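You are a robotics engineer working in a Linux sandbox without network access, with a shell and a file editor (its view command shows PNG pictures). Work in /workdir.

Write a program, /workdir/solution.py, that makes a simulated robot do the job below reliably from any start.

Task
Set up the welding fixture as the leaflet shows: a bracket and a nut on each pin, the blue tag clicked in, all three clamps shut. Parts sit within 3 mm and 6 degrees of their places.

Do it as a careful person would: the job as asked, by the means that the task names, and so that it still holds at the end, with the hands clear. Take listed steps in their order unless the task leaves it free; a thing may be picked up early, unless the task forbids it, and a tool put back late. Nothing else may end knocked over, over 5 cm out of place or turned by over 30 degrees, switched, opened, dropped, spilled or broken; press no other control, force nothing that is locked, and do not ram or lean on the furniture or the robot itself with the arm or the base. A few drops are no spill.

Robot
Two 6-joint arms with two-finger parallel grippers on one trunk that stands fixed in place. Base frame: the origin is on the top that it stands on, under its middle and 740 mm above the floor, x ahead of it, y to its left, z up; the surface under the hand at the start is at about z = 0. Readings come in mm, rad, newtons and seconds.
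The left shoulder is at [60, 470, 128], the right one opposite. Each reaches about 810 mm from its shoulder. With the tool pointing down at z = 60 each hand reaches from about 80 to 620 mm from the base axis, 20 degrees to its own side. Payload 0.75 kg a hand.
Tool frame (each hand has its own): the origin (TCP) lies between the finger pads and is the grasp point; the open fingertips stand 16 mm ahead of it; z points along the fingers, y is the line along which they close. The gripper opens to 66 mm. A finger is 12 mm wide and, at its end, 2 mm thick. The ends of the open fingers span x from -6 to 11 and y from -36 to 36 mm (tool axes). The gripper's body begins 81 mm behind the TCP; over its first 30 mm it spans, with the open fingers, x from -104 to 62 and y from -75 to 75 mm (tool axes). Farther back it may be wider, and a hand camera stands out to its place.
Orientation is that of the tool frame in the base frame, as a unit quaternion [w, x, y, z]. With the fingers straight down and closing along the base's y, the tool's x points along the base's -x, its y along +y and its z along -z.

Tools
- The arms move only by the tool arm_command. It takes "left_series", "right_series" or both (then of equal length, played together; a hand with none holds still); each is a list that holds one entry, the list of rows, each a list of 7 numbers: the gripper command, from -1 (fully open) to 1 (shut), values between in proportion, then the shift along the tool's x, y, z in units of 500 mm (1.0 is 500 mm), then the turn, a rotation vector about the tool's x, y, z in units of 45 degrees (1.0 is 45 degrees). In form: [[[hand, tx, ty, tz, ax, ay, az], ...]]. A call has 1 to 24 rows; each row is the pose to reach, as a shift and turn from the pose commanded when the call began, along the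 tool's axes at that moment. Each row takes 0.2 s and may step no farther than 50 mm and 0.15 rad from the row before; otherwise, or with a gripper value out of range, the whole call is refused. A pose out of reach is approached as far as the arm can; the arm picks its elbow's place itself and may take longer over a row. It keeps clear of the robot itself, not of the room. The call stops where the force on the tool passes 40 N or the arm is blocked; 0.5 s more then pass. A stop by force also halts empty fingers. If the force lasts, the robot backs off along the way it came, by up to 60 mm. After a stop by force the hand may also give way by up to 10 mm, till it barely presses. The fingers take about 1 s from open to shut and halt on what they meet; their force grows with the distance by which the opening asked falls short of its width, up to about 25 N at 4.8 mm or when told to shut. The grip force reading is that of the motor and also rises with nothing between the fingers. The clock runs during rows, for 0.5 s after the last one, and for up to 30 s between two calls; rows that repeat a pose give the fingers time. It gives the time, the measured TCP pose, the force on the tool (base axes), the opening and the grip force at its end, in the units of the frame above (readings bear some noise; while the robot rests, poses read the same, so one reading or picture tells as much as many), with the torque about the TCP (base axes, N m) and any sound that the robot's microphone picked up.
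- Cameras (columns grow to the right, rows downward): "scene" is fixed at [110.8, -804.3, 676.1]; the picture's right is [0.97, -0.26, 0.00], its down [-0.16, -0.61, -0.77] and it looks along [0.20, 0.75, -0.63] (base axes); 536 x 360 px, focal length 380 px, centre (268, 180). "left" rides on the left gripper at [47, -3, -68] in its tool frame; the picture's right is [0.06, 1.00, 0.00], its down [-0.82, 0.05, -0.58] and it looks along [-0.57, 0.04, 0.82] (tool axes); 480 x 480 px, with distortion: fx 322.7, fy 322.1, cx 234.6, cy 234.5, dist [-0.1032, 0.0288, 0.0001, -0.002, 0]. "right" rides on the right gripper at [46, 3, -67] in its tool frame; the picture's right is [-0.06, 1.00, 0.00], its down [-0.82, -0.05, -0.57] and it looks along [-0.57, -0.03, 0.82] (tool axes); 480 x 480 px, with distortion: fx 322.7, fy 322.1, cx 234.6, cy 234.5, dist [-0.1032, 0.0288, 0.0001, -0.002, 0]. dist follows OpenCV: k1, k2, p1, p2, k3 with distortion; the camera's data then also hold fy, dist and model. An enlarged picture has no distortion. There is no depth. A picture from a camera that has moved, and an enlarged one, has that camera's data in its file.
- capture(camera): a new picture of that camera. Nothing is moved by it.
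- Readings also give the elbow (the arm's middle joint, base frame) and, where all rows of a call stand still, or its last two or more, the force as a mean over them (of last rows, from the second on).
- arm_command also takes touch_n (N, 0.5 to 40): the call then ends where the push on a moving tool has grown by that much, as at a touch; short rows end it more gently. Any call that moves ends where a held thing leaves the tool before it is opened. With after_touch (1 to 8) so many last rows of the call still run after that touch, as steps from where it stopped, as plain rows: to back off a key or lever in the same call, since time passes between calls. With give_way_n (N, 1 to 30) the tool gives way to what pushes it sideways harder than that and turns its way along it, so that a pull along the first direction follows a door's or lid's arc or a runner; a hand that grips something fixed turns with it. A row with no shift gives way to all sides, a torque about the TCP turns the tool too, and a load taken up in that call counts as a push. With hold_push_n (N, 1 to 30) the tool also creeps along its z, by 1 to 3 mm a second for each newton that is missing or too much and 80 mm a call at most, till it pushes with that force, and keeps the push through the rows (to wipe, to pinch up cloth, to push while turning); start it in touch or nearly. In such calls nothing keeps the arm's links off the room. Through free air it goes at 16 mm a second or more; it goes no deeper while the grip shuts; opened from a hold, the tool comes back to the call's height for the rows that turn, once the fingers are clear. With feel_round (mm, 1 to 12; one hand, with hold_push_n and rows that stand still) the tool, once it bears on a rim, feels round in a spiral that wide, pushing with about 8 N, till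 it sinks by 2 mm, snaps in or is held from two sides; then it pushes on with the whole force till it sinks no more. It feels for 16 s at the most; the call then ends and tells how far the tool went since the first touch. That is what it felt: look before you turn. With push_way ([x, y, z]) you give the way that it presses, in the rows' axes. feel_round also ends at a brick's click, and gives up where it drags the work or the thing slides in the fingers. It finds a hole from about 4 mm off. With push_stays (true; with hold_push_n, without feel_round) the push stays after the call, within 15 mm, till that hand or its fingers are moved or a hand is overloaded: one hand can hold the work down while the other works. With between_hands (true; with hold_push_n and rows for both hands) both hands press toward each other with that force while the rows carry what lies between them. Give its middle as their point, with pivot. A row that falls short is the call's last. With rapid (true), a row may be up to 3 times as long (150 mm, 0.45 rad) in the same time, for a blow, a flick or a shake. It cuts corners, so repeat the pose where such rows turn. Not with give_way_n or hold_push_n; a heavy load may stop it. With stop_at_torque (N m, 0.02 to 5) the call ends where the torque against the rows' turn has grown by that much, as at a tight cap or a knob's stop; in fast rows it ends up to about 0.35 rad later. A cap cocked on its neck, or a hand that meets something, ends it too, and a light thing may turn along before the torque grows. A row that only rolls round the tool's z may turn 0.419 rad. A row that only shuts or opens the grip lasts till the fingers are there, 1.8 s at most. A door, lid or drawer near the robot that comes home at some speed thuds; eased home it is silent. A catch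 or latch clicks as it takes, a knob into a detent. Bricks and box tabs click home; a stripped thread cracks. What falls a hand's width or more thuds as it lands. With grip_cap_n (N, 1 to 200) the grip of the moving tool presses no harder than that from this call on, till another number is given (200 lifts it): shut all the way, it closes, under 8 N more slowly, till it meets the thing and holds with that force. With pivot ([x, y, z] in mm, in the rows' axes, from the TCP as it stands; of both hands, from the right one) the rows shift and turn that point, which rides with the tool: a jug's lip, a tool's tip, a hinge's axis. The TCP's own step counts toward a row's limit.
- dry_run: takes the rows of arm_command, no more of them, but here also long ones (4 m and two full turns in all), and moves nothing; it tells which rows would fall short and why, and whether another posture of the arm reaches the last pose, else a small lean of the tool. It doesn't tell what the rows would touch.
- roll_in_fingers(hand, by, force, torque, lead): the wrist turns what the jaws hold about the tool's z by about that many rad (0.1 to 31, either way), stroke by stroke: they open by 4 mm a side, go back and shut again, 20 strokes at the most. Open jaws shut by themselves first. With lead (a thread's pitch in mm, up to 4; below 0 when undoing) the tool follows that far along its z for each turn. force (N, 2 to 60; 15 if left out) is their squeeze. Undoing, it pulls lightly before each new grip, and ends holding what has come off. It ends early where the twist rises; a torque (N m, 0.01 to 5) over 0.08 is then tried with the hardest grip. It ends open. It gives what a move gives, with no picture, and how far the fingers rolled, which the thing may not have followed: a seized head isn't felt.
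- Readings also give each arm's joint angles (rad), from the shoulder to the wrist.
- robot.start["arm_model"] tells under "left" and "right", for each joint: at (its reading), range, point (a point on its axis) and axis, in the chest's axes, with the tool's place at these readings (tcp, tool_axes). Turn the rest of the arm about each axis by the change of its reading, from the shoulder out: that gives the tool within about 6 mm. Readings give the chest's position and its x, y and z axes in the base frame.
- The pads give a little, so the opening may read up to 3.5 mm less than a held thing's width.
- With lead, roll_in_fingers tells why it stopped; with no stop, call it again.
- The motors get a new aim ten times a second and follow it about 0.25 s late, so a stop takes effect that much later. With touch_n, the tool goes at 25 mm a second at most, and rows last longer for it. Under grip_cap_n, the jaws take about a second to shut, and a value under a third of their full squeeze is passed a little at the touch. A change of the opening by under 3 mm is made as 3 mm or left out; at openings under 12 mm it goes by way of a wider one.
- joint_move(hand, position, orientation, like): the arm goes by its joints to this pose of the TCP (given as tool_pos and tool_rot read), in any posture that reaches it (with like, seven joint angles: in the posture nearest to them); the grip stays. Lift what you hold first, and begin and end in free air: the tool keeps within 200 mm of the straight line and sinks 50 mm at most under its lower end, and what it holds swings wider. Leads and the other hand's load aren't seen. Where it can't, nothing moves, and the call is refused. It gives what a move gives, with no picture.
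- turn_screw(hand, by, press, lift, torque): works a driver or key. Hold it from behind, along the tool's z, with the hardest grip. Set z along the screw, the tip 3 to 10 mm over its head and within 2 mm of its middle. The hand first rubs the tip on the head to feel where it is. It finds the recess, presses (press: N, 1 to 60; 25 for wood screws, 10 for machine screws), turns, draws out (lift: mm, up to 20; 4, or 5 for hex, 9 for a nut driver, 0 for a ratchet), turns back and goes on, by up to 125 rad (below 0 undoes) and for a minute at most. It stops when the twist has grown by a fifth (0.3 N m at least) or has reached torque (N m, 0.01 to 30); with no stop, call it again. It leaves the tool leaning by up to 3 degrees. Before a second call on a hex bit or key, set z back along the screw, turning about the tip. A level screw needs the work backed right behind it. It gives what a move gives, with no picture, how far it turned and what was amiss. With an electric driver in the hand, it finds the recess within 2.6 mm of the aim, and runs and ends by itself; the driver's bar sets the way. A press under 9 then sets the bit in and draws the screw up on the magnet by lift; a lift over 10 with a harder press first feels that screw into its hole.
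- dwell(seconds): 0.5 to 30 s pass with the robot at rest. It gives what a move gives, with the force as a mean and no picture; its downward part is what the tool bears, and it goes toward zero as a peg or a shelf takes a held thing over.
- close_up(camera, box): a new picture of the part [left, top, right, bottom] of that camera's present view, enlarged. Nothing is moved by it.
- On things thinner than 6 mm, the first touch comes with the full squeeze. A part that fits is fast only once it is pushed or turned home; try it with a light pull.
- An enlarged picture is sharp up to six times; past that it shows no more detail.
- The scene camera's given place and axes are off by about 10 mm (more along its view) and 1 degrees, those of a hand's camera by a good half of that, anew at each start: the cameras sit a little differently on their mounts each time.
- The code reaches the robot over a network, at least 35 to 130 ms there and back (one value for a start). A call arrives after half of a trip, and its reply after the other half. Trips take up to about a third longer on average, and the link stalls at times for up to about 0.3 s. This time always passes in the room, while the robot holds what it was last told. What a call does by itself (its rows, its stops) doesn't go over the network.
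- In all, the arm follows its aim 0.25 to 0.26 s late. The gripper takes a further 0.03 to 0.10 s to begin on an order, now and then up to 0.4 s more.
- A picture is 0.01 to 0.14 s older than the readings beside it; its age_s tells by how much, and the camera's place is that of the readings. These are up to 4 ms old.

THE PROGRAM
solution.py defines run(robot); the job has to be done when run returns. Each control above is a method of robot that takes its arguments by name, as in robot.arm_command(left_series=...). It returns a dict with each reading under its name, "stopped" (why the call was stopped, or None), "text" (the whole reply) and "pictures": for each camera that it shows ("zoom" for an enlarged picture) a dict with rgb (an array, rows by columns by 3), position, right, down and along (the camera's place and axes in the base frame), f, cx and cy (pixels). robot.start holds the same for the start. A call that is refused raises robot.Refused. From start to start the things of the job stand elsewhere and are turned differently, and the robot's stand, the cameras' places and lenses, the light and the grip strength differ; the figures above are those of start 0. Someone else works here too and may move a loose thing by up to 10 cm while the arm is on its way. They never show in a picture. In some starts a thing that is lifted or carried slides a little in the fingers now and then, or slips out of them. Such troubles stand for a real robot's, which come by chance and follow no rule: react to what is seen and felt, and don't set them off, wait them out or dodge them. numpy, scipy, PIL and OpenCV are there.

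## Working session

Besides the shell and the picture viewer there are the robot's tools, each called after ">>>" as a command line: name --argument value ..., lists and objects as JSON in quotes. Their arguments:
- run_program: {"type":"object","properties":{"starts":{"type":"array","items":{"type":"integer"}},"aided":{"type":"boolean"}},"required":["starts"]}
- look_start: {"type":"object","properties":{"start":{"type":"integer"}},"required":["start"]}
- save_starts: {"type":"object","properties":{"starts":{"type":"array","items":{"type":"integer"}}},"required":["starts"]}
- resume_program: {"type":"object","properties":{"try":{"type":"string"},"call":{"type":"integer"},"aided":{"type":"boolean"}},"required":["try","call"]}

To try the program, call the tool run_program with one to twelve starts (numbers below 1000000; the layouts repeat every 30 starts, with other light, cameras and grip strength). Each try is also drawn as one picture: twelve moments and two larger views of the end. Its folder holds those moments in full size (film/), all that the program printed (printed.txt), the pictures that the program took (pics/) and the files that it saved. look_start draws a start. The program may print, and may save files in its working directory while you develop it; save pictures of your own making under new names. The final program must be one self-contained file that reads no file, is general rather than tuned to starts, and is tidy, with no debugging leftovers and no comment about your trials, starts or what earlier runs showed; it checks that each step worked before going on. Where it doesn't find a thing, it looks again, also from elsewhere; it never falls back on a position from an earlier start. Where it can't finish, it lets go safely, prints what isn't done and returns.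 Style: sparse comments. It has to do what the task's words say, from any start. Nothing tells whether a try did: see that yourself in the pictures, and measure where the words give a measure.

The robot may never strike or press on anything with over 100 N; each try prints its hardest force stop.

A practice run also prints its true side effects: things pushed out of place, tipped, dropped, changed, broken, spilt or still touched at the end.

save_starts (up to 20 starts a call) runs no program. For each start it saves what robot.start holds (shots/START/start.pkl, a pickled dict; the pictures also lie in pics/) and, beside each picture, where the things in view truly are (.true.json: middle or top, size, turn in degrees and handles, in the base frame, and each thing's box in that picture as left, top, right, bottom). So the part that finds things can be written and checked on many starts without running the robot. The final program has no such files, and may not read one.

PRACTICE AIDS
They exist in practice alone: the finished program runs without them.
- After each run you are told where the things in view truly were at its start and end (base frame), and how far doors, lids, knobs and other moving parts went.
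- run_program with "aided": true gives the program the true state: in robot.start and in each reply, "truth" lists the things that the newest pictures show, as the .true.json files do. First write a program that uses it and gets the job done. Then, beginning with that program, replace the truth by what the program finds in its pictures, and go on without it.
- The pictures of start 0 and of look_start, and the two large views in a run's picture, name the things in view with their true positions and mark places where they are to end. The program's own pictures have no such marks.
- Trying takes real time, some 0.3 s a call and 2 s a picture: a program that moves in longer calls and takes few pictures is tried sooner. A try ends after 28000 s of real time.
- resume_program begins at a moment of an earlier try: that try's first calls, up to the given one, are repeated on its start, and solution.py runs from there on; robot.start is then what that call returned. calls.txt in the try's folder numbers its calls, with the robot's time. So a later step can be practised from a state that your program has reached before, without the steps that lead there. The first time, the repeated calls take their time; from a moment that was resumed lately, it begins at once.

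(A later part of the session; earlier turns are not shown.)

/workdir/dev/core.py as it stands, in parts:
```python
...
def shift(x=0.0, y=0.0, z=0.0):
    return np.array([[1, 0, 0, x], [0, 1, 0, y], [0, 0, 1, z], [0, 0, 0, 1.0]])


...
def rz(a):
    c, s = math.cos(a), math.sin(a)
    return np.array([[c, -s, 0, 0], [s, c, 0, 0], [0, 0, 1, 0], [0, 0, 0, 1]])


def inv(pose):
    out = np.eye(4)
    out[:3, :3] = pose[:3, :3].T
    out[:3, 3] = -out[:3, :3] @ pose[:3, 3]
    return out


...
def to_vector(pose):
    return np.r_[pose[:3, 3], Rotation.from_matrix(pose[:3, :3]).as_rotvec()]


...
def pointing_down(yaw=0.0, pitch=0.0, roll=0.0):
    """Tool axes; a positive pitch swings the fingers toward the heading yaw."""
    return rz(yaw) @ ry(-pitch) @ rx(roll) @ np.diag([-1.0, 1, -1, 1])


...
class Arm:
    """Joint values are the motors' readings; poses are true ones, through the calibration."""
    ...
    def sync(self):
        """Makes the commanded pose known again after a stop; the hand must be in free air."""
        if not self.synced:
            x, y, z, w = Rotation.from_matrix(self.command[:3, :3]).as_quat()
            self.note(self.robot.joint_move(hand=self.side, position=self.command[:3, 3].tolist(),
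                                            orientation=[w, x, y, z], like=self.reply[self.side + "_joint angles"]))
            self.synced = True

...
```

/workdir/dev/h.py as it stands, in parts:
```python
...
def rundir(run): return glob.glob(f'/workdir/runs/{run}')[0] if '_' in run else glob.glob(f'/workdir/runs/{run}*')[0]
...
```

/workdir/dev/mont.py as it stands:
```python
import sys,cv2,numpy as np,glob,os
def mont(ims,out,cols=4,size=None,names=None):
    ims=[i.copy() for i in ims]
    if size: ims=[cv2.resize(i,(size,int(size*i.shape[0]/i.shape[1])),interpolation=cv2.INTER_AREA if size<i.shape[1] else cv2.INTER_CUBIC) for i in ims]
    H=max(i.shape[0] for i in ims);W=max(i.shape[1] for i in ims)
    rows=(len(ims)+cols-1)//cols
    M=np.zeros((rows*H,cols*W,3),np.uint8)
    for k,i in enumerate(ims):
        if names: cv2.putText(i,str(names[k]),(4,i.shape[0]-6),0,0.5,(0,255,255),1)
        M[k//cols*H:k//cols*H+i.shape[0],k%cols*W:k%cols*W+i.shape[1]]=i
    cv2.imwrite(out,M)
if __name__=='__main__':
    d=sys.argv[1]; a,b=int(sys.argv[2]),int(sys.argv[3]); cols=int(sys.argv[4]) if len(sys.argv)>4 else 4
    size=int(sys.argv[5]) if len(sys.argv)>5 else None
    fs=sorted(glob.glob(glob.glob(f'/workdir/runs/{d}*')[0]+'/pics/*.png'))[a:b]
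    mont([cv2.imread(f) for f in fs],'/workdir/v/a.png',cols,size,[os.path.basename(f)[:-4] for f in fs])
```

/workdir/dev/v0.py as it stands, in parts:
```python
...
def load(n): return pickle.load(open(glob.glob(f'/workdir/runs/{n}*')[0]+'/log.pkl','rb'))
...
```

```bash
cd /workdir; cat src/g_plan.py src/h_job.py
```

```text
# ---------------------------------------------------------------- choosing arm and grasp

UP = np.array([0, 0, 1.0])
RELAY_COST = 1.2


class Berth:
    """A part's pose, the grasp on it, and the way out from there: up by rise, then on along way, length in all."""

    def __init__(self, arm, pose, grasp, opening, rise, way):
        self.arm, self.pose, self.grasp, self.opening = arm, pose, grasp, opening
        self.rise, self.way, self.length, self.cost = rise, way / norm(way), 0.0, 0.0

    def tool(self, out=0.0, aside=(0, 0)):
        return shift(*aside, min(out, self.rise)) @ shift(*self.way * max(0, out - self.rise)) @ self.pose @ self.grasp

    @property
    def reached(self):
        """Where the held part is, counted from its pose."""
        return (self.arm.tool @ inv(self.grasp) - self.pose)[:3, 3]

    def leave(self):
        ahead = [self.tool(self.rise, self.reached[:2])] if self.reached[2] < self.rise else []
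        self.arm.slide(*ahead, self.tool(self.length), hold=1)
        self.arm.berth = None


class Site:
    """Where a part of some kind is taken or left, or the bare hand works, and the ways to reach in there."""

    def __init__(self, things, pose, depth, opening, kind=None):
        self.kind, self.pose, self.opening = kind, pose, opening
        self.things = [thing for thing in things
                       if norm(apply(thing.pose, thing.shape.centre) - pose[:3, 3]) < thing.shape.radius + 520]
        self.rises = [depth + 7] if depth else [3, 28]
        self.reached, self.checked = {}, {}

    def reachable(self, arm, grasp):
        key = (arm.side, grasp.tobytes())
        if key not in self.reached:
            found, off_centre = [], abs(apply(grasp, (3, 0, 9))[0])
            for spin in self.kind.spins if self.kind else [np.eye(4)]:
                tool = self.pose @ spin @ grasp
                q = arm.solve(tool) if abs(tool[2, 1]) < 0.1 else None
                if q is not None:
                    lean = math.acos(min(1, -tool[2, 2]))
                    cost = 2 * lean ** 2 + reach_cost(q) + 0.03 * abs(q[3]) + 0.01 * abs(q[5]) + off_centre / 100
                    found.append((cost, self.pose @ spin))
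            self.reached[key] = sorted(found, key=lambda entry: entry[0])
        return self.reached[key]

    def berth(self, arm, grasp):
        key = (arm.side, grasp.tobytes())
        if key not in self.checked:
            best = None
            for cost, pose in self.reachable(arm, grasp):
                back = -(pose @ grasp)[:3, 2]
                ways = [(self.rises[0], UP), *itertools.product(self.rises, (back, back + (-0.5, 0, 0), back * (3, 3, 1)))]
                for extra, (rise, way) in enumerate(ways):
                    if best and cost + 0.03 * extra >= best.cost:
                        break
                    berth = Berth(arm, pose, grasp, self.opening, rise, way)
                    berth.cost = cost + 0.03 * extra + self.clear(berth)
                    if berth.cost < (best.cost if best else math.inf):
                        best = berth
                    if berth.length < self.rises[0]:
                        break
            self.checked[key] = best
        return self.checked[key]

    def clear(self, berth):
        """Follows the way out until the hand is well clear, which sets its length; returns what its tightness costs."""
        arm, rise, tightness = berth.arm, berth.rise, 0.0
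        own = [Thing(self.kind.shape, berth.pose)] if self.kind else []
        for out in [*np.linspace(0, rise, 2 + int(rise / 12)), *np.arange(rise + 11, 140, 11)]:
            q = arm.solve(berth.tool(out))
            if q is None:
                break
            gaps = arm.gaps(q, self.opening, self.things + own)[1:]
            gaps[len(gaps) - len(own):] = 3 * gaps[len(gaps) - len(own):] + 2
            room = gaps.min()
            if own and out > self.rises[0]:
                points = apply(berth.tool(out) @ inv(berth.grasp), self.kind.cloud)
                room = min([room] + [thing.gap(points) + 3 for thing in self.things])
            if room < 0.5:
                break
            berth.length, tightness = out, max(tightness, 0.6 * max(0, 1 - room / 6) ** 2)
            if out >= max(45, rise + 15) and room > 13:
                return tightness + reach_cost(q) / 2
        return math.inf


def best_transfer(arms, start, end, limit=math.inf):
    """The cheapest pair of berths with one arm and one grasp, and its cost."""
    options = []
    for arm, grasp in itertools.product(arms, start.kind.grasps):
        if start.reachable(arm, grasp) and end.reachable(arm, grasp):
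            options.append((start.reachable(arm, grasp)[0][0] + end.reachable(arm, grasp)[0][0], arm, grasp))
    best = (limit, None, None)
    for least, arm, grasp in sorted(options, key=lambda option: option[0]):
        if least < best[0] and end.berth(arm, grasp) and start.berth(arm, grasp):
            berths = start.berth(arm, grasp), end.berth(arm, grasp)
            best = min(best, (berths[0].cost + berths[1].cost, *berths), key=lambda option: option[0])
    return best


# ---------------------------------------------------------------- the job

class Place:
    """Where a part belongs, how deep it goes in there, and the place whose part centres it."""

    def __init__(self, name, pose, depth, on=None):
        self.kind, self.nominal, self.depth, self.on = KINDS[name], pose, depth, on
        self.part = None

    @property
    def pose(self):
        pose = self.nominal.copy()
        if self.on and self.on.part:
            pose[:2, 3] = self.on.part.pose[:2, 3]
        return pose


class Lost(Failed):
    def __init__(self, part):
        super().__init__(f"the {part.kind.name} is not where it was")
        self.part = part


class Load:
    def __init__(self, part, seat):
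        self.part, self.seat = part, seat


def fixture_places():
    tag = Place("tag", shift(*TAG_PLACE, TAG_FLOOR), TOP - TAG_FLOOR)
    electrodes = [Place("electrode", shift(0, y, POCKET_FLOOR), TOP - POCKET_FLOOR) for y in STATIONS]
    pins = [Place("pin", under.nominal, 30, under) for under in electrodes]
    blocks = [Place("block", shift(SLOT_X, y, SLOT_FLOOR) @ rz(math.pi / 2), TOP - SLOT_FLOOR) for y in STATIONS]
    brackets = [Place("bracket", pin.nominal @ shift(z=30) @ rz(math.pi), 23, pin) for pin in pins]
    nuts = [Place("nut", pin.nominal @ shift(z=32), 21, pin) for pin in pins]
    return [tag] + electrodes + pins + blocks + brackets + nuts


class Job(Bench):
    def __init__(self, robot):
        super().__init__(robot)
        self.places = fixture_places()

    def spare(self, name):
        return [part for part in self.parts(name) if all(place.part is not part for place in self.places)]

    def stopovers(self, part):
        """Places where a part can wait for another hand or grasp."""
        kind, found = part.kind, []
        if kind.name == "pin":
            return [place for place in self.places if place.kind is kind and not place.part]
        centre = shift(*-kind.shape.centre[:2])
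        turns = [0] if kind.shape.radius < 30 else [math.pi / 2, -math.pi / 2][:2 if kind.name == "bracket" else 1]
        spots = [(-52, y, TOP) for y in range(-125, 126, 25)] + [(-135, y, 0) for y in range(-150, 151, 50)]
        for spot, turn in itertools.product(spots, turns):
            pose = shift(*spot) @ rz(turn) @ centre
            points = apply(pose, kind.cloud)
            if (all(thing.gap(points) > (4 if thing in self.loose and spot[2] else 12)
                    for thing in self.things(part, self.plate))
                    and (abs(points[:, 1]).max() < 175 and norm(points[:, :2] - TAG_PLACE).min() > 12 if spot[2]
                         else self.plate.gap(points) > 12)):
                found.append(Place(kind.name, pose, 0))
        return found

    def site(self, part, at, spare):
        return Site(self.things(part), at.pose, at.depth, min(part.kind.width + spare, WIDEST), part.kind)

    def plan(self, part, place):
        """Berths of the part's next move toward its place, and the place where that move ends."""
        end = self.site(part, place, 6)
        for spare in (10, 5):
            start, stop = self.site(part, part, spare), place
            cost, pick, put = best_transfer(self.arms, start, end)
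            for other in self.stopovers(part) if cost > RELAY_COST else []:
                onward = best_transfer(self.arms, self.site(part, other, 10), end, cost - RELAY_COST)
                if onward[1]:
                    first = best_transfer(self.arms, start, self.site(part, other, 6), cost - RELAY_COST - onward[0])
                    if first[1]:
                        cost, pick, put, stop = first[0] + onward[0] + RELAY_COST, first[1], first[2], other
            if pick:
                return pick, put, stop, cost
        raise Failed(f"no hand can bring the {part.kind.name} to its place")

    def approach(self, berth):
        arm = berth.arm
        self.travel(arm, arm.solve(berth.tool(berth.length), slack=0.12))
        arm.berth = berth

    def sight(self, arm, part, reach):
        """Measures where a resting part is, from close by."""
        view, others = arm.look(part.corners, reach + 5), self.things(part)
        fit = view.locate(part, others, reach)
        self.trace("take", view, part, fit)
        if fit.share < 0.5 or view.filled(part.kind, fit.pose, others) < 0.55:
            raise Lost(part)
        part.move(fit.pose)

    def take(self, part, berth):
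        arm, kind = berth.arm, part.kind
        arm.opening = berth.opening
        part.pose = berth.pose
        self.approach(berth)
        holder = next((holder for holder in self.parts("holder") if part in holder.stock), None)
        if holder:
            self.sight(arm, holder, 10)
        self.sight(arm, part, 3 if holder else 10)
        berth.pose = part.pose
        arm.learn(0.7)
        above = min(kind.shape.high[2] - apply(berth.grasp, (3, 0, 16))[2] + 6, 25)
        arm.slide(berth.tool(max(above, berth.rise)), berth.tool(above))
        self.sight(arm, part, 3)
        berth.pose = part.pose
        arm.learn(0.7)
        if not arm.land(berth.tool(min(7, above)), berth.tool(), 1.3):
            raise Failed(f"the fingers did not get round the {kind.name}")
        off = to_vector(inv(arm.tool) @ berth.tool())
        arm.grip(0)
        print("  grip", kind.name, off * (1, 1, 1, 57, 57, 57), arm.width)
        if not kind.width - 4.5 < arm.width < kind.width + 2.5:
            raise Failed(f"the {kind.name} is not in the fingers")
        arm.load = Load(part, from_vector(off * (1, 0, 1, 0, 1, 0)) @ inv(berth.grasp))
        if holder:
            holder.stock.remove(part)
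        berth.leave()

    def see_load(self, arm, guide=None):
        """Measures how the part sits in the fingers, and where the part is that it goes into."""
        load, others = arm.load, self.things()
        part, kind = load.part, load.part.kind
        part.pose = arm.tool @ load.seat
        view = arm.look(np.r_[part.corners, guide.corners] if guide else part.corners, 6)
        best = Fit(part.pose)
        for reach, turn in ((2, 0), (6, 0.15), (14, 0.4)):
            if best.share < 0.8:
                start = view.scan(kind.shape, part.pose, others, reach, turn, axis=1)
                spread = (reach, 1.5, reach, 0.01, 0.04 + turn, kind.play)
                fit = view.fit(kind.shape, part.pose, others, spread, start=start, about=apply(inv(load.seat), (3, 0, 9)))
                best = fit if fit.share > best.share + 0.04 else best
        self.trace("load", view, part, best)
        if best.share < 0.5:
            raise Failed(f"the {kind.name} is not seen in the fingers")
        part.pose, load.seat = best.pose, inv(view.tool) @ best.pose
        if guide:
            fit = view.fit(guide.shape, guide.pose, self.things(guide) + [part], (1.5, 1.5, 0.1, 1e-4, 1e-4, 1e-4), 2.5)
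            self.trace("under", view, guide, fit)
            if fit.count > 25 and fit.share > 0.6:
                guide.pose = fit.pose

    def put(self, berth, place):
        """Brings the held part over the place, finds the way in, sets it down and lets go."""
        arm, part, depth = berth.arm, berth.arm.load.part, place.depth
        guide = place.on.part if place.on and part.kind.name != "bracket" else None
        site = Site(self.things(part), berth.pose, depth, part.kind.width + 6, part.kind)
        self.approach(berth)
        self.see_load(arm)
        berth.grasp = inv(arm.load.seat)
        if site.clear(berth) == math.inf:
            berth = site.berth(arm, berth.grasp)
            if not berth:
                raise Failed(f"the {part.kind.name} has slid too far in the fingers")
            self.approach(berth)
        arm.learn(0.7)
        for turn in range(5):
            arm.slide(berth.tool(depth + 7))
            if depth:
                self.see_load(arm, guide)
                berth.grasp = inv(arm.load.seat)
                if site.clear(copy.copy(berth)) == math.inf:
                    raise Failed(f"the {part.kind.name} has slid too far in the fingers")
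            if guide:
                berth.pose = shift(*(guide.pose - berth.pose)[:2, 3]) @ berth.pose
            print("  over", berth.reached)
            if norm(arm.tool[:3, 3] - arm.tool_at(arm.aim)[:3, 3]) < 5:
                arm.learn(0.5)
            self.trace("over", berth)
            if self.enter(berth, depth, 0.6 + 0.3 * turn) if depth else self.lower(berth, depth, (0, 0)):
                break
        else:
            raise Failed(f"the {part.kind.name} does not go in")
        part.pose, part.depth, arm.load = berth.pose, depth, None
        arm.grip(part.kind.width + 6)
        berth.leave()
        arm.grip(part.kind.width + 20)
        self.sight(arm, part, 3)
        if guide:
            part.pose[:2, 3] = guide.pose[:2, 3]

    def lower(self, berth, depth, aside):
        """Sets down a part that has found its way in; tells whether it got to the bottom."""
        for push in (3, 8):
            berth.arm.slide(berth.tool(-push, aside), step=4)
            print("  down", berth.reached, berth.arm.force)
            if berth.reached[2] < 1.5:
                return True
        return berth.reached[2] < max(3, depth / 3)

    def enter(self, berth, depth, spread):
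        """Taps round the opening, each time where it most likely is; tells whether the part went in and down."""
        arm, holes = berth.arm, self.chance.normal(size=(300, 2)) * spread
        odds, aim, trim = np.ones(len(holes)), np.zeros(2), np.zeros(2)

        def sinks(by):
            arm.slide(berth.tool(depth - by, aim + trim), step=3.5)
            if berth.reached[2] > depth + 1.5 or depth - by / 2 < berth.reached[2] < depth - 1.5:
                arm.slide(berth.tool(depth - by - 4, aim + trim), step=3.5)
            print("  press", by, aim + trim, berth.reached - (0, 0, depth), arm.force)
            trim[:] += 0.5 * (aim - berth.reached[:2])
            return berth.reached[2] < depth - by * 0.6

        for attempt in range(4):
            if attempt:
                arm.slide(berth.tool(depth + 7, aim + trim), hold=1)
            if sinks(5) and (depth < 15 or sinks(12)) and self.lower(berth, depth, aim + trim):
                return True
            odds *= np.where(norm(holes - berth.reached[:2]) < 0.6, 0.2, 1)
            aim = holes[((norm(holes[:, None] - holes) < 0.9) @ odds).argmax()]
        return False

    def click_in(self, tag):
        """Presses on the tag's top with the shut fingertips until it snaps."""
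        button = KINDS["button"]
        site = Site(self.things(tag), tag.pose, 1, 0, button)
        berths = [site.berth(arm, grasp) for arm in self.arms for grasp in button.grasps]
        berth = min((berth for berth in berths if berth), key=lambda berth: berth.cost + 0.2 * (berth.arm is not self.active))
        arm = berth.arm
        self.approach(berth)
        arm.grip(0)
        arm.learn()
        arm.slide(berth.tool(6))
        arm.learn()
        arm.heard.clear()
        for push in range(4, 50, 3):
            stop = arm.follow(arm.line([berth.tool(-push)], 3))
            print("  press", push, arm.tool[:3, 3] - berth.tool()[:3, 3], arm.force, arm.heard)
            if stop or arm.heard or arm.force[2] > 34:
                break
        berth.leave()
        return bool(arm.heard)

    def step(self):
        """Brings the next part to its place, by way of stopovers if need be."""
        kind = next(place.kind for place in self.places if not place.part)
        pairs = zip(sorted(self.spare(kind.name), key=lambda part: part.pose[1, 3]),
                    (place for place in self.places if place.kind is kind and not place.part))
        part, place = max(pairs, key=lambda pair: apart(pair[0].pose, pair[1].pose))
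        for _ in range(3):
            pick, put, stop, cost = self.plan(part, place)
            print("move", kind.name, pick.arm.side, stop is place, round(cost, 2), round(math.degrees(math.acos(-pick.grasp[2, 2]))))
            self.take(part, pick)
            self.put(put, stop)
            if stop is place:
                if kind.name == "tag":
                    self.click_in(part)
                place.part = part
                return

    def trace(self, *args):
        pass
```

```bash
cd /workdir; cat dev/h.py dev/synth.py dev/q5.py dev/build.py dev/ed.py; cat solution.py; cat v/layouts.txt; tail -n 12 runs/031_start6/calls.txt | cut -c1-400
```

```text
# development harness: logging, replay, overlays
import sys,pickle,glob,time,copy,os
sys.path.insert(0,'/workdir/dev')
import core
from core import *
from mont import mont
np.set_printoptions(precision=2,suppress=True,linewidth=200)
class Log:
    def __init__(s,robot): s.r=robot; s.log=[('start',{},robot.start)]; s.start=robot.start; s.Refused=robot.Refused; s.n=0; s.views=[]
    def __getattr__(s,n):
        if n.startswith('__'): raise AttributeError(n)
        def f(**k):
            s.n+=1
            r=getattr(s.r,n)(**k); s.log.append((n,k,r)); return r
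        return f
    def __reduce__(s): return (type(None),())
    def save(s): pickle.dump(s.log,open('log.pkl','wb'))
class End(BaseException): pass
class Replay:
    class Refused(Exception): pass
    def __init__(s,run):
        s.log=pickle.load(open(rundir(run)+'/log.pkl','rb')); s.start=s.log[0][2]; s.n=0
    def __reduce__(s): return (type(None),())
    def __getattr__(s,n):
        if n.startswith('__'): raise AttributeError(n)
        def f(**k):
            s.n+=1
            if s.n>=len(s.log): raise End()
            if s.log[s.n][0]!=n: print('replay diverged at',s.n,n,s.log[s.n][0]); raise End()
            return s.log[s.n][2]
        return f
def rundir(run): return glob.glob(f'/workdir/runs/{run}')[0] if '_' in run else glob.glob(f'/workdir/runs/{run}*')[0]
def draw(view,items,scale=1,gam=.7,crop=None,others=()):
    im=((view.rgb[...,::-1]/255.)**gam*255).astype(np.uint8);o=np.zeros(2)
    if crop is not None:
        c,h=crop;o=np.clip(np.round(c).astype(int)-h,0,480-2*h);im=im[o[1]:o[1]+2*h,o[0]:o[0]+2*h]
    im=cv2.resize(im,None,fx=scale,fy=scale,interpolation=cv2.INTER_CUBIC)
    for shape,pose,col in items:
        if not shape.lines: continue
        P,_=view.edges(shape,pose,others)
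        for u in view.project(pose,P): cv2.circle(im,tuple(np.round(((u-o+.5)*scale-.5)*4).astype(int).tolist()),3,col,-1,cv2.LINE_AA,2)
    return im
def f2(v): return '['+' '.join(f'{x:.1f}' for x in v)+']'
DEG=np.array([1,1,1,57.3,57.3,57.3])
def refresh(j):
    for p in j.loose: p.kind=KINDS[p.kind.name];p.shape=p.kind.shape
    for p in j.places: p.kind=KINDS[p.kind.name]
    j.plate.shape=PLATE
    for t in j.levers: t.shape=LEVER;t.pose[0,3]=PIVOT_X
    for t in j.fixed[-3:]: t.shape=CLAMP_FOOT;t.pose[0,3]=PIVOT_X
    for t in j.fixed: t.shape.slack=getattr(t.shape,'slack',.25)
    return j
def ck(run,n): return refresh(pickle.load(open(rundir(run)+f'/ck_{n}.pkl','rb')))
class Dev:
    """tracing and checkpoints for a Job"""
    def __init__(s,robot,ckpt=None):
        s.R=Log(robot);s.k=0;s.base=0;s.out=open('trace.txt','w')
        if ckpt:
            s.job=pickle.load(open(glob.glob(f'/workdir/runs/{ckpt[0]}*/ck_{ckpt[1]}.pkl')[0],'rb'));s.base=ckpt[1]
            for a in s.job.arms:
                a.robot=s.R;a.berth=getattr(a,"berth",None)
                if not hasattr(a,'lens'): a.lens=pickle.load(open('/workdir/shots/6/start.pkl','rb'))['pictures'][a.side]
                if a.load: a.load.part.kind=KINDS[a.load.part.kind.name]
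            refresh(s.job)
            if not hasattr(s.job.loose[0],'stock'):
                for t in s.job.fixed+s.job.loose: t.stock=[]
                s.job.parts('holder')[0].stock=s.job.spare('pin')+s.job.spare('nut')
            for p in s.job.loose: p.kind=KINDS[p.kind.name];p.shape=p.kind.shape
            for p in s.job.places: p.kind=KINDS[p.kind.name]
        else: s.job=Job(s.R)
        Job.trace=lambda job,*a: s.trace(*a)
        core.print=s.note
    @property
    def n(s): return s.base+s.R.n
    def note(s,*a):
        print(s.n,*[f2(x) if isinstance(x,np.ndarray) else x for x in a],file=s.out,flush=True)
    def trace(s,tag,view,part=None,fit=None):
        if tag=='over': s.job.berth=view;s.ckpt('over');return
        s.k+=1;d=to_vector(inv(part.pose)@fit.pose)*DEG
        s.note(f'#{s.k}',tag,part.kind.name if part.kind else '',view.arm.side[0],f2(d),fit.count,f'{fit.share:.2f}',f'{view.filled(part.kind,fit.pose,s.job.things(part)):.2f}',f'x{view.focal[0]/322:.1f}')
        im=draw(view,[(part.shape,fit.pose,(0,255,255))],others=s.job.things(part));cv2.putText(im,f'{s.k} {tag}',(4,18),0,.6,(0,255,0),2)
        cv2.imwrite(f'tr_{s.k:03d}.jpg',im)
        pickle.dump((tag,view.rgb,view.camera,view.tool,view.focal,view.middle,view.width,part.kind and part.kind.name,part.pose,fit.pose),open(f'tr_{s.k:03d}.pkl','wb'))
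    def ckpt(s,why=''):
        pickle.dump(s.job,open(f'ck_{s.n}.pkl','wb'));s.note('ckpt',why)
def trmont(run,ks,cols=4,size=400,out='/workdir/v/a.png'):
    mont([cv2.imread(f'{rundir(run)}/tr_{k:03d}.jpg') for k in ks],out,cols,size)
def trview(run,k):
    tag,rgb,cam,tool,focal,middle,width,kind,p0,p1=pickle.load(open(f'{rundir(run)}/tr_{k:03d}.pkl','rb'))
    v=View.__new__(View);v.rgb,v.camera,v.tool,v.focal,v.middle,v.width=rgb,cam,tool,focal,middle,width;v.eye=cam[:3,3];v.size=np.array(rgb.shape[1::-1])
    v.fingers=[Thing(shape,tool@shift(y=side*width/2)) for side,shape in FINGERS.items()]
    return v,kind,p0,p1
from h import *
from truth import truth
def pocket(s):
    p=pickle.load(open(f'/workdir/shots/{s}/start.pkl','rb'))['pictures']['scene'];C=inv(camera_pose(p))
    r,g,b=cv2.split(cv2.GaussianBlur(p['rgb'].astype(np.float32),(0,0),1));teal=((g-r)/(g+r+12)>.11);red=cv2.dilate(np.uint8((r>1.9*g)&(r>1.7*b)&(g<1.3*b)),np.ones((9,9)))
    def at(im,P):
        L=apply(C,P);u=np.round(L[:,:2]/L[:,2:]*p['f']+(p['cx'],p['cy'])).astype(int);u=np.clip(u,0,np.array(im.shape[::-1])-1);return im[u[:,1],u[:,0]].mean()
    best=[]
    for x,y in itertools.product((145,195,245,295,345),(-100,-50,0,50,100,150)):
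        ins=np.array(list(itertools.product(np.linspace(-75,145,12),np.linspace(-150,150,14),[18])))+(x,y,0)
        out=sample_line(frame(-110,180,-185,185,0),15)[0]+(x,y,0)
        h=np.array([(132+d+x,y+k,66) for d in(40,60) for k in STATIONS])
        best.append((-2*at(teal,ins)+at(teal,out)+.5*at(red,h),x,y))
    T=truth(s)
    for t in T:
        if t['name'].endswith('clamp'): return int(t['centre'][0]-159),int(t['centre'][1]-{'l':100,'m':0,'r':-100}[t['name'][0]])
    pts=np.concatenate([apply(shift(*t['centre'][:2])@rz(math.radians(t['yaw'])),sample_line(frame(*(np.outer(t['size'][:2],(-.4,.4)).ravel()),5),5)[0]) for t in T if 'yaw' in t and t['name']!='leaflet'])
    best=[b for b in best if Thing(PLATE,shift(*b[1:])).gap(pts)>5 and b[1]<=295]
    return max(best)[1:]
class Fake:
    def __init__(s,k): s.start=pickle.load(open(f'/workdir/shots/{k}/start.pkl','rb'))
def synth(s):
    j=Job(Fake(s));x,y=pocket(s);B=shift(-x,-y);j.set_base(B);j.leaflet.pose=shift(258,0);j.pocket=(x,y)
    T=truth(s);N={'electrode':'electrode','block':'block','blank':'bracket','tag':'tag'}
    for t in T:
        n=N.get(t['name'].split()[-1])
        if n:
            k=KINDS[n];j.loose.append(Thing(k.shape,B@shift(*t['centre'][:2])@rz(math.radians(t['yaw']))@shift(*-k.shape.centre[:2]*(1,0)),k))
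    pins=[t for t in T if t['name'].endswith('pin')];nuts=[t for t in T if t['name'].endswith('nut')];H=[t for t in T if t['name'].endswith('holder')]
    yaw=math.radians(pins[0]['yaw'])
    P=B@(shift(*H[0]['centre'][:2])@rz(yaw) if H else shift(*np.mean([t['centre'][:2] for t in pins],0))@rz(yaw)@shift(-18))
    h=Thing(HOLDER,P,KINDS['holder']);h.stock=[Thing(k.shape,P@shift(x,y,z)@rz(math.pi/2),k) for k,x,z in((KINDS['pin'],18,4),(KINDS['nut'],-18,20)) for y in HOLDER_ROW]
    for p in h.stock: p.depth=26-p.pose[2,3]
    j.loose+=[h]+h.stock
    for a in j.arms: a.aim=a.q=inverse(shift(210, -20 * a.sign, 150) @ pointing_down())
    return j
if __name__=='__main__':
    print([(s,pocket(s)) for s in range(30)])
from synth import *
import sys
def sim(s):
    j=synth(s);out=[];t0=time.time()
    for place0 in j.places:
        kind=next((p.kind for p in j.places if not p.part),None)
        if kind is None: break
        pairs=list(zip(sorted(j.spare(kind.name),key=lambda part:part.pose[1,3]),(p for p in j.places if p.kind is kind and not p.part)))
        if not pairs:
            pl=next(p for p in j.places if not p.part);pl.part=Thing(kind.shape,pl.pose,kind);j.loose.append(pl.part);out.append(kind.name[:3]+':-');continue
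        part,place=max(pairs,key=lambda pair:apart(pair[0].pose,pair[1].pose));txt=kind.name[:3]+':';at=part.pose[:2,3].copy()
        for _ in range(3):
            try: pick,put,stop,cost=j.plan(part,place)
            except Failed: txt+='FAIL%s'%at.round();break
            txt+=f'{pick.arm.side[0].upper()}{cost:.1f}'+'n'*int(pick.opening<min(kind.width+10,66));part.pose=put.pose;part.depth=stop.depth
            if stop is place: break
        place.part=part;part.pose=place.pose;out.append(txt)
    print(s,j.pocket,' '.join(out),'%.0fs'%(time.time()-t0),flush=True)
for s in eval(sys.argv[1]): sim(s)
import glob,sys
src=''.join(open(f).read() for f in sorted(glob.glob('/workdir/src/[a-z]_*.py')))
open('/workdir/dev/core.py','w').write(src)
if len(sys.argv)>1 and sys.argv[1]=='final': open('/workdir/solution.py','w').write(src)
def sub(f,a,b,n=1):
    f='/workdir/src/'+f;s=open(f).read(); assert s.count(a)>=1,(f,a); open(f,'w').write(s.replace(a,b) if n==0 else s.replace(a,b,n))
def between(f,a,b,new):
    f='/workdir/src/'+f;s=open(f).read();i=s.index(a);k=s.index(b,i+1) if b else len(s);open(f,'w').write(s[:i]+new+s[k:])
import sys; sys.path.insert(0,'/workdir/dev')
from h import *
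def run(robot):
    D=Dev(robot,('027',308));j=D.job
    for p in j.places[4:7]: p.part.pose[:2,3]=p.on.part.pose[:2,3]
    try:
        while any(not p.part for p in j.places): j.step(); D.ckpt('step')
    finally: D.R.save()
== 0 L [287.9, 35.3, 241.1] R [275.8, -222.8, 305.3] cam [ 110.8 -804.3  676.1] 379.9
    black locating [(260, -212, -85), (320, -206, -85), (380, -200, -85)]
    blue data tag [(442, -185, 43)]
    bracket blank [(349, 367, -105), (473, 296, 103)]
    copper electro [(330, -324, 168), (506, -18, -39), (240, -444, -102)]
    middle red cla [(454, 50, 0)]
    white rest blo [(130, -66, 174), (172, -178, -83), (484, -268, 106)]
== 1 L [396.8, 470.7, 291.6] R [363.6, -380.0, 296.1] cam [ -66.2  475.8 1037.6] 369.0
    black locating [(324, -368, -106), (382, -385, -106), (439, -401, -106)]
    blue data tag [(524, -309, -138)]
    bracket blank [(242, 133, -8), (224, 264, 152), (433, 204, 70)]
    copper electro [(376, -459, 162), (121, -268, -176), (219, -482, 7)]
    white rest blo [(507, -566, 132), (118, -331, 146), (523, -446, 86)]
== 2 L [395.8, 469.9, 204.2] R [261.6, -327.0, 363.0] cam [-243.2  479.1  867.6] 404.5
    black locating [(249, -272, -114), (304, -296, -114), (359, -320, -114)]
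    blue data tag [(342, -404, -59)]
    bracket blank [(174, 325, -101), (276, 279, -94), (522, 298, 160)]
    copper electro [(153, -367, -147), (266, -391, 103), (437, -257, 67)]
    white rest blo [(542, -411, 10), (295, -495, 36), (153, -229, -30)]
== 3 L [396.2, 470.5, 238.9] R [321.1, -267.6, 243.7] cam [-170.7  665.   813.3] 409.7
    black locating [(236, -151, -95), (296, -156, -95), (356, -161, -95)]
    blue data tag [(169, 17, 168)]
    bracket blank [(131, 185, -86), (280, 382, -78), (410, 427, 69)]
    copper electro [(293, -446, -43), (77, -199, -126), (146, -167, -171)]
    white rest blo [(255, -299, -41), (512, -191, 151), (189, -289, 89)]
== 4 L [396.8, 470.2, 295.2] R [379.2, -416.7, 299.7] cam [-223.4  596.8  754.3] 439.8
    black locating [(243, -284, -79), (302, -272, -79), (361, -261, -79)]
    blue data tag [(315, -494, -30)]
    bracket blank [(205, 322, 107), (362, 307, -80), (506, 347, -136)]
    copper electro [(426, -249, 136), (440, -382, -118), (297, -387, -120)]
    white rest blo [(118, -176, -34), (495, -267, 81), (184, -360, -155)]
== 5 L [396.4, 470.1, 204.7] R [395.7, -470.4, 205.1] cam [ -50.  -546.3  982.2] 413.4
    black locating [(288, -268, -102), (346, -280, -102), (405, -292, -102)]
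    bracket blank [(102, 247, -72), (273, 303, 64), (525, 294, -3)]
    copper electro [(386, -501, 102), (144, -44, -9), (196, -200, 66)]
    white rest blo [(271, -512, 20), (105, -332, 81), (173, -283, -111)]
== 6 L [348.0, 67.4, 240.6] R [339.4, -244.5, 243.2] cam [ -22.8 -167.7 1133.5] 458.6
    black locating [(248, -209, -98), (307, -217, -98)]
    blue data tag [(407, -150, 83)]
    bracket blank [(185, 345, 12), (388, 481, -135), (444, 205, 84)]
    copper electro [(417, -314, -112), (277, -473, -159), (324, -351, 28)]
    middle red cla [(404, 50, 0)]
    white rest blo [(517, -199, -20), (47, -173, -82), (405, -220, 117)]
== 7 L [288.9, 30.5, 240.6] R [302.5, -184.2, 243.6] cam [-331.   603.  1153.2] 494.5
    black locating [(245, -148, -90), (305, -148, -90), (365, -148, -90)]
    blue data tag [(401, -362, 37)]
    bracket blank [(325, 385, -117), (136, 214, -83), (475, 419, -84)]
    copper electro [(401, -255, -88), (168, -32, -150), (556, -162, 3)]
    white rest blo [(171, -195, -62), (207, -321, -71), (452, -174, -81)]
== 8 L [396.1, 469.4, 273.4] R [298.9, -409.3, 277.2] cam [-489.  -831.4  885. ] 494.5
    black locating [(209, -343, -98), (269, -351, -98), (328, -360, -98)]
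    blue data tag [(123, -312, 32)]
    bracket blank [(225, 308, -176), (390, 141, 21), (107, 1, 101)]
    copper electro [(396, -497, 94), (104, -222, -36), (128, -150, 177)]
    white rest blo [(269, -447, -147), (566, -338, 15), (434, -348, 36)]
== 9 L [287.2, 44.3, 265.9] R [303.2, -183.7, 243.4] cam [  30.9  240.  1095.8] 326.6
    black locating [(287, -145, -91), (347, -146, -91), (407, -147, -91)]
    bracket blank [(57, 264, -111), (316, 402, -73), (554, 337, -15)]
    copper electro [(126, 28, 87), (403, -214, -153), (237, -352, -84)]
    white rest blo [(71, -122, 52), (490, -264, -16), (313, -279, 76)]
== 10 L [346.3, 76.3, 240.8] R [320.1, -269.6, 295.6] cam [ -86.3 -376.6 1467.8] 494.5
    black locating [(249, -243, -103), (307, -256, -103), (366, -269, -103)]
    blue data tag [(497, 45, 21)]
    bracket blank [(167, 311, -107), (289, 296, -98), (491, 349, 135)]
    copper electro [(87, -75, -171), (524, -201, 155), (372, -377, -92)]
    white rest blo [(95, -250, 11), (359, -511, 49), (555, -304, 108)]
== 11 L [288.6, 29.3, 241.2] R [318.7, -271.7, 272.5] cam [-264.5  730.8  859. ] 487.7
    black locating [(245, -148, -90), (305, -148, -90), (365, -148, -90)]
    blue data tag [(186, -173, 109)]
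    bracket blank [(62, 256, -152), (319, 371, -84), (483, 513, -90)]
    copper electro [(425, -364, -54), (243, -303, 108), (496, -124, 17)]
    white rest blo [(353, -353, -50), (288, -221, 102), (469, -268, -8)]
== 12 L [349.6, 61.4, 240.7] R [307.1, -284.7, 317.3] cam [-249.7 -463.5  956.8] 400.0
    black locating [(283, -245, -88), (343, -243, -88), (403, -242, -88)]
    blue data tag [(157, 16, -68)]
    bracket blank [(60, 276, 157), (208, 363, -94), (360, 406, 71)]
    copper electro [(93, -170, -56), (133, -69, -134), (257, -308, 33)]
    white rest blo [(461, -148, -17), (141, -294, 23), (613, -322, 11)]
== 13 L [288.2, 35.9, 279.2] R [356.2, -219.2, 243.1] cam [-280.2 -488.2  816.5] 461.9
    black locating [(251, -143, -88), (311, -140, -88), (371, -138, -88)]
    blue data tag [(292, -216, -38)]
    bracket blank [(90, 230, 41), (265, 405, -66), (475, 423, 111)]
    copper electro [(190, -55, -102), (345, -297, -41), (253, -351, 173)]
    white rest blo [(458, -180, -9), (432, -301, 12), (147, -173, 137)]
== 14 L [289.1, 25.4, 240.3] R [365.8, -365.3, 282.5] cam [-109.2 -475.7  916.6] 432.5
    black locating [(307, -245, -105), (365, -261, -105), (423, -276, -105)]
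    blue data tag [(624, -211, -51)]
    bracket blank [(181, 266, -48), (360, 301, -77), (486, 200, 88)]
    copper electro [(206, -283, 72), (505, -188, -15)]
    middle red cla [(454, 0, 0)]
    white rest blo [(507, -359, 91), (381, -360, -61), (108, -98, 76)]
== 15 L [288.5, 31.3, 241.5] R [407.3, -412.8, 244.1] cam [-238.2 -505.7  890.9] 431.1
    black locating [(243, -247, -83), (302, -240, -83), (362, -232, -83)]
    blue data tag [(493, -66, -129)]
    bracket blank [(90, 280, -139), (327, 290, -88), (480, 365, -173)]
    copper electro [(137, -191, 147), (435, -251, 12), (165, -359, 32)]
    white rest blo [(223, -422, -1), (585, -334, -2), (376, -360, -69)]
== 16 L [288.3, 35.5, 273.4] R [270.6, -229.0, 313.8] cam [-100.5  609.8  934.2] 345.8
    black locating [(186, -160, -91), (246, -161, -91), (306, -162, -91)]
    blue data tag [(418, -362, 84)]
    bracket blank [(222, 470, 74), (337, 420, -89), (482, 495, 122)]
    copper electro [(385, -113, 2), (550, -226, -108), (134, 11, 180)]
    white rest blo [(130, -214, 4), (398, -189, 16), (264, -371, -161)]
== 17 L [396.8, 470.5, 296.7] R [301.5, -327.2, 302.0] cam [-159.1  385.2  978.8] 415.0
    black locating [(149, -214, -86), (208, -210, -86), (268, -206, -86)]
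    blue data tag [(279, -388, 27)]
    bracket blank [(251, 346, -90), (77, 193, -79), (359, 390, 110)]
    copper electro [(360, -465, 110), (445, -363, 122), (223, -424, 58)]
    white rest blo [(488, -266, 75), (390, -238, 59), (270, -302, 15)]
== 18 L [289.4, 26.1, 263.9] R [298.8, -293.3, 311.2] cam [-29.7 640.7 867.2] 373.1
    black locating [(268, -207, -94), (328, -212, -94), (387, -216, -94)]
    bracket blank [(65, 153, -115), (342, 359, -97), (464, 340, 92)]
    copper electro [(170, -169, 2), (456, -213, 150), (478, -15, -7)]
    middle red cla [(454, 50, 0)]
    white rest blo [(50, -212, -19), (374, -427, -85), (406, -356, 180)]
== 19 L [300.5, 470.1, 315.1] R [264.5, -381.2, 317.2] cam [-345.6 -418.   789.8] 379.9
    black locating [(250, -250, -76), (308, -236, -76), (367, -221, -76)]
    blue data tag [(100, -93, -166)]
    bracket blank [(140, 280, 33), (299, 312, -87), (388, 382, -91)]
    copper electro [(229, -319, 162), (434, -111, -125), (529, -192, -176)]
    white rest blo [(-26, -111, 175), (407, -330, -27), (118, -327, 124)]
== 20 L [395.7, 469.8, 204.6] R [248.4, -336.9, 369.2] cam [-277.5  599.4  819.3] 412.2
    black locating [(251, -251, -88), (311, -248, -88), (371, -246, -88)]
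    blue data tag [(466, -204, -36)]
    bracket blank [(110, 184, 81), (329, 344, 93), (586, 353, 104)]
    copper electro [(85, -286, -123), (74, -105, 61), (474, -493, -151)]
    white rest blo [(284, -360, 151), (514, -276, 7), (524, -389, -164)]
== 21 L [396.0, 469.8, 205.0] R [395.3, -470.0, 204.5] cam [-374.5  469.7  886.4] 380.1
    black locating [(212, -319, -79)]
    bracket blank [(51, 316, 44), (228, 239, -102), (453, 249, 118)]
    copper electro [(407, -254, -99), (325, -393, 46), (194, -393, 82)]
    leaflet [(597, -104, -89)]
    left red clamp [(404, 50, 0)]
    middle red cla [(404, -50, 0)]
    right red clam [(404, -150, 0)]
    white rest blo [(340, -488, 141), (59, -230, -80), (424, -350, 44)]
== 22 L [300.0, 470.1, 316.9] R [270.2, -229.4, 319.1] cam [-223.2  587.3  777.9] 447.1
    black locating [(225, -239, -119), (278, -268, -119), (330, -298, -119)]
    blue data tag [(522, -13, 117)]
    bracket blank [(160, 235, -2), (379, 360, -173), (474, 206, -67)]
    copper electro [(125, -86, 136), (288, -462, -106), (494, -273, -8)]
    white rest blo [(600, -300, -24), (154, -259, 95), (366, -461, -60)]
== 23 L [395.7, 470.2, 203.8] R [395.8, -470.5, 204.7] cam [-301.2  598.  1248.8] 494.5
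    black locating [(299, -259, -80)]
    blue data tag [(377, -359, 71)]
    bracket blank [(194, 298, 115), (0, 186, -139), (439, 355, 44)]
    copper electro [(172, -385, -90), (370, -88, 102), (-23, -111, 37)]
    leaflet [(525, -86, -87)]
    left red clamp [(354, 100, 0)]
    right red clam [(354, -100, 0)]
    white rest blo [(42, -326, -139), (230, -526, 85), (276, -338, 10)]
== 24 L [396.6, 469.6, 290.1] R [300.2, -361.1, 295.3] cam [-126.1  524.1  899.1] 362.3
    black locating [(250, -185, -91), (310, -186, -91)]
    blue data tag [(291, -352, -143)]
    bracket blank [(79, 263, -73), (303, 322, -106), (553, 347, -38)]
    copper electro [(397, -200, 53), (475, -283, 56), (324, -245, 67)]
    left red clamp [(404, 150, 0)]
    white rest blo [(35, -255, -67), (436, -119, -87), (393, -348, 21)]
== 25 L [396.9, 470.8, 306.9] R [345.6, -435.8, 311.1] cam [-189.   564.9  818.8] 367.4
    black locating [(272, -246, -92), (332, -248, -92), (392, -250, -92)]
    blue data tag [(178, -299, 24)]
    bracket blank [(165, 329, 0), (386, 312, -85), (529, 320, 52)]
    copper electro [(568, -353, 52), (488, -209, -111), (448, -326, 154)]
    white rest blo [(239, -478, 92), (179, -381, 102), (325, -488, 45)]
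== 26 L [395.6, 471.1, 203.9] R [276.7, -314.0, 362.7] cam [-189.1 -408.6  870.8] 397.5
    black locating [(160, -240, -70), (217, -219, -70), (273, -198, -70)]
    blue data tag [(405, -188, 1)]
    bracket blank [(152, 291, -46), (361, 371, -95), (491, 217, -97)]
    copper electro [(225, -311, -14), (219, -385, 31), (153, -342, 11)]
    white rest blo [(283, -327, -69), (495, -189, 65), (442, -274, -169)]
== 27 L [396.0, 470.0, 238.5] R [413.4, -331.0, 243.2] cam [-148.4  572.5  862. ] 361.3
    black locating [(210, -275, -106)]
    blue data tag [(504, 84, -132)]
    bracket blank [(107, 247, 123), (332, 325, -65), (510, 292, 166)]
    copper electro [(497, -169, -23), (126, -161, 119), (59, -260, -59)]
    leaflet [(643, 11, -91)]
    left red clamp [(454, 100, 0)]
    middle red cla [(454, 0, 0)]
    right red clam [(454, -100, 0)]
    white rest blo [(450, -333, -4), (219, -522, -106), (403, -467, 47)]
== 28 L [346.3, 75.8, 241.6] R [328.9, -257.9, 243.7] cam [ 130.6 -651.6  893.3] 362.3
    black locating [(298, -142, -88)]
    blue data tag [(435, -220, -51)]
    bracket blank [(319, 373, -123), (90, 262, 86), (592, 351, 12)]
    copper electro [(499, -195, -14), (99, 11, -70), (369, -141, -88)]
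    left red clamp [(454, 200, 0)]
    middle red cla [(454, 100, 0)]
    right red clam [(454, 0, 0)]
    white rest blo [(369, -272, 96), (441, -120, 12), (164, -344, -67)]
== 29 L [289.0, 29.0, 242.1] R [329.6, -257.9, 283.4] cam [-101.8  401.3 1479.2] 494.5
    black locating [(289, -156, -96), (349, -162, -96)]
    blue data tag [(46, -98, 34)]
    bracket blank [(71, 178, -118), (251, 451, -84), (460, 447, -81)]
    copper electro [(283, -323, 101), (508, -294, -165), (271, -227, 105)]
    middle red cla [(454, 100, 0)]
    right red clam [(454, 0, 0)]
    white rest blo [(350, -321, 73), (575, -260, -71), (483, -156, -28)]
342 711.2 s arm_command
343 713.0 s arm_command
344 714.1 s arm_command
345 716.5 s arm_command
346 717.5 s arm_command
347 717.5 s capture
348 723.3 s arm_command
349 724.6 s arm_command
350 724.7 s capture
351 725.9 s arm_command
352 726.0 s close_up
353 727.1 s arm_command
```

```bash
cd /workdir/dev; cat > l2.py <<'E'
from h import *
import sys
L=pickle.load(open(rundir(sys.argv[1])+'/log.pkl','rb'));b=int(sys.argv[2])
for i in range(int(sys.argv[3])-b,min(len(L),int(sys.argv[4])-b+1)):
    n,k,r=L[i]
    print('-----',i+b,n,{a:(len(v[0]) if 'series' in a else v) for a,v in k.items()})
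    print('\n'.join(l for l in r['text'].splitlines() if not l.startswith('chest') and not l.startswith(sys.argv[5]+'_')))
E
python3 l2.py 031 308 348 360 right | cut -c1-300 | head -120
```

```text
----- 348 arm_command {'left_series': 24}
time: 723.3
left_tool_pos: [180.2, 325.5, 78.9]
left_tool_rot: [-0.004, 0.984, 0.178, 0.02]
left_wrist_force: [4.1, -6.2, 1.4]
left_ft_torque: [0.1, 0.04, 0.02]
left_gripper_width: 66.0
left_gripper_force: 0.1
left_joint angles: [0.918, -0.45, 0.0, 2.527, -0.045, 1.052, -1.843]
left_elbow: [13.0, 531.0, 424.0]
left joints allow a turn about the tool's z of: [1.222, -4.887]
----- 349 arm_command {'left_series': 4}
time: 724.6
left_tool_pos: [169.3, 340.6, 68.7]
left_tool_rot: [-0.005, 0.992, 0.124, 0.013]
left_wrist_force: [3.3, -5.9, 0.9]
left_mean force: [3.56, -6.17, 1.32]
left_ft_torque: [0.2, 0.08, 0.0]
left_gripper_width: 66.0
left_gripper_force: 0.0
left_joint angles: [0.902, -0.496, 0.0, 2.599, -0.033, 1.035, -1.974]
left_elbow: [3.9, 540.9, 419.9]
left joints allow a turn about the tool's z of: [1.047, -4.887]
----- 350 capture {'camera': 'left'}
taken
----- 351 arm_command {'left_series': 6}
time: 725.9
left_tool_pos: [169.1, 340.6, 63.0]
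left_tool_rot: [0.002, 0.992, 0.123, 0.017]
left_wrist_force: [1.4, -1.3, 4.4]
left_ft_torque: [0.18, 0.19, 0.08]
left_gripper_width: 66.0
left_gripper_force: 0.0
left_joint angles: [0.902, -0.496, 0.0, 2.62, -0.033, 0.997, -1.977]
left_elbow: [3.9, 540.9, 419.9]
left hand out of reach, approached as far as the arm can: row 2 (row 2: the arm would meet the robot's body; short by 8.0 mm and 0.0 rad)
left joints allow a turn about the tool's z of: [1.047, -0.524]
----- 352 close_up {'camera': 'left', 'box': [45, 0, 396, 351]}
1.27 times; it has an f, cx and cy of its own
----- 353 arm_command {'left_series': 10, 'touch_n': 15}
time: 727.1
left_tool_pos: [169.0, 340.8, 62.7]
left_tool_rot: [0.002, 0.992, 0.123, 0.017]
left_wrist_force: [1.6, -0.3, 4.4]
left_ft_torque: [0.14, 0.2, 0.05]
left_gripper_width: 66.0
left_gripper_force: 0.2
left_joint angles: [0.902, -0.496, 0.0, 2.62, -0.033, 0.997, -1.977]
left_elbow: [3.9, 540.9, 419.9]
left hand out of reach, approached as far as the arm can: row 1 (row 1: the arm would meet the robot's body; short by 16.0 mm and 0.035 rad)
left joints allow a turn about the tool's z of: [1.047, -0.524]
```

```bash
cd /workdir; cat > solution.py <<'E'
import sys; sys.path.insert(0,'/workdir/dev')
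from h import *
def run(robot):
    out=[]
    for side in ('left',):
        a=Arm(robot,side);a.sync()
        for phi in (-0.85,):
          for z in (15,):
            for yaw in (0,math.pi/2,math.pi):
                poses=[shift(60,470*a.sign)@rz(phi)@shift(r,0,z)@pointing_down(yaw) for r in np.arange(280,100,-8)]
                rows=[[-1,*(to_vector(inv(a.command)@p)/np.repeat([500,math.pi/4],3)).tolist()] for p in poses]
                try:
                    r=robot.dry_run(**{side+'_series':[rows]})
                    print(phi,z,yaw,{k:v for k,v in r.items() if k not in('text','pictures')});print(r['text'])
                except robot.Refused as e: print('refused',e)
E
```

```text
(no output)
```

>>> run_program --starts '[6]'

```text
start 6: the program ran to its end; ended at 1 s after 4 calls; force stops 0; side effects: none; picture: runs/032_start6/film.png
truly, at the start (base frame, mm): copper electrode middle [417.0, -314.0, 15.0], turned -112.0 degrees; white rest block middle [517.0, -199.0, 21.0], turned -20.0 degrees; bracket blank middle [185.0, 345.0, 17.0], turned 12.0 degrees; weld nut middle [193.0, -165.0, 24.0], turned -98.0 degrees; copper electrode middle [277.0, -473.0, 15.0], turned -159.0 degrees; black locating pin middle [248.0, -209.0, 31.0], turned -98.0 degrees; white rest block middle [47.0, -173.0, 21.0], turned -82.0 degrees; bracket blank middle [388.0, 481.0, 17.0], turned -135.0 degrees; weld nut middle [253.0, -173.0, 24.0], turned -98.0 degrees; copper electrode middle [324.0, -351.0, 15.0], turned 28.0 degrees; black locating pin middle [307.0, -217.0, 31.0], turned -98.0 degrees; white rest block middle [405.0, -220.0, 21.0], turned 117.0 degrees; bracket blank middle [444.0, 205.0, 17.0], turned 84.0 degrees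; weld nut middle [312.0, -182.0, 24.0], turned -98.0 degrees; blue data tag middle [407.0, -150.0, 13.0], turned 83.0 degrees; middle red clamp middle [404.0, 50.0, 79.0], turned to 90.0 degrees (shut 0.0, open 90.0)
truly, at the end (base frame, mm): copper electrode middle [417.0, -314.0, 15.0], turned -112.0 degrees; white rest block middle [517.0, -199.0, 21.0], turned -20.0 degrees; bracket blank middle [185.0, 345.0, 17.0], turned 12.0 degrees; weld nut middle [193.0, -165.0, 24.0], turned -98.0 degrees; copper electrode middle [277.0, -473.0, 15.0], turned -159.0 degrees; black locating pin middle [248.0, -209.0, 31.0], turned -98.0 degrees; white rest block middle [47.0, -173.0, 21.0], turned -82.0 degrees; bracket blank middle [388.0, 481.0, 17.0], turned -135.0 degrees; weld nut middle [253.0, -173.0, 24.0], turned -98.0 degrees; copper electrode middle [324.0, -351.0, 15.0], turned 28.0 degrees; black locating pin middle [307.0, -217.0, 31.0], turned -98.0 degrees; white rest block middle [405.0, -220.0, 21.0], turned 117.0 degrees; bracket blank middle [444.0, 205.0, 17.0], turned 84.0 degrees; weld nut middle [312.0, -182.0, 24.0], turned -98.0 degrees; blue data tag middle [407.0, -150.0, 13.0], turned 83.0 degrees; middle red clamp middle [404.0, 50.0, 79.0], turned to 90.0 degrees (shut 0.0, open 90.0)
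truly, parts that move: middle red clamp turns from 0 (shut) to 90 (open) degrees: 90 at the start, 90 to 90 on the way, 90 at the end
-0.85 15 0 {'stopped': None, 'left hand would fall short': "row 20, 21, 22, 23 (row 20: the arm would meet the robot's body; short by 10.0 mm and 0.0 rad; no clear posture reaches the last pose from here)"}
left hand would fall short: row 20, 21, 22, 23 (row 20: the arm would meet the robot's body; short by 10.0 mm and 0.0 rad; no clear posture reaches the last pose from here)
-0.85 15 1.5707963267948966 {'stopped': None, 'left hand would fall short': "row 15, 16, 17, 18, 19, 20, 21, 22, 23 (row 15: the arm would meet the robot's body; short by 9.0 mm and 0.0 rad; no clear posture reaches the last pose from here)"}
left hand would fall short: row 15, 16, 17, 18, 19, 20, 21, 22, 23 (row 15: the arm would meet the robot's body; short by 9.0 mm and 0.0 rad; no clear posture reaches the last pose from here)
-0.85 15 3.141592653589793 {'stopped': None, 'left hand would fall short': 'row 1, 2, 3, 4, 5, 6, 7, 8, 9, 10, 11, 12, 13, 14, 15, 16, 17, 18, 19, 20, 21, 22, 23 (row 1: joint 6 at its end (1 is at the shoulder); short by 6.0 mm and 0.052 rad; no clear posture reaches the last pose from here)'}
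left hand would fall short: row 1, 2, 3, 4, 5, 6, 7, 8, 9, 10, 11, 12, 13, 14, 15, 16, 17, 18, 19, 20, 21, 22, 23 (row 1: joint 6 at its end (1 is at the shoulder); short by 6.0 mm and 0.052 rad; no clear posture reaches the last pose from here)
```

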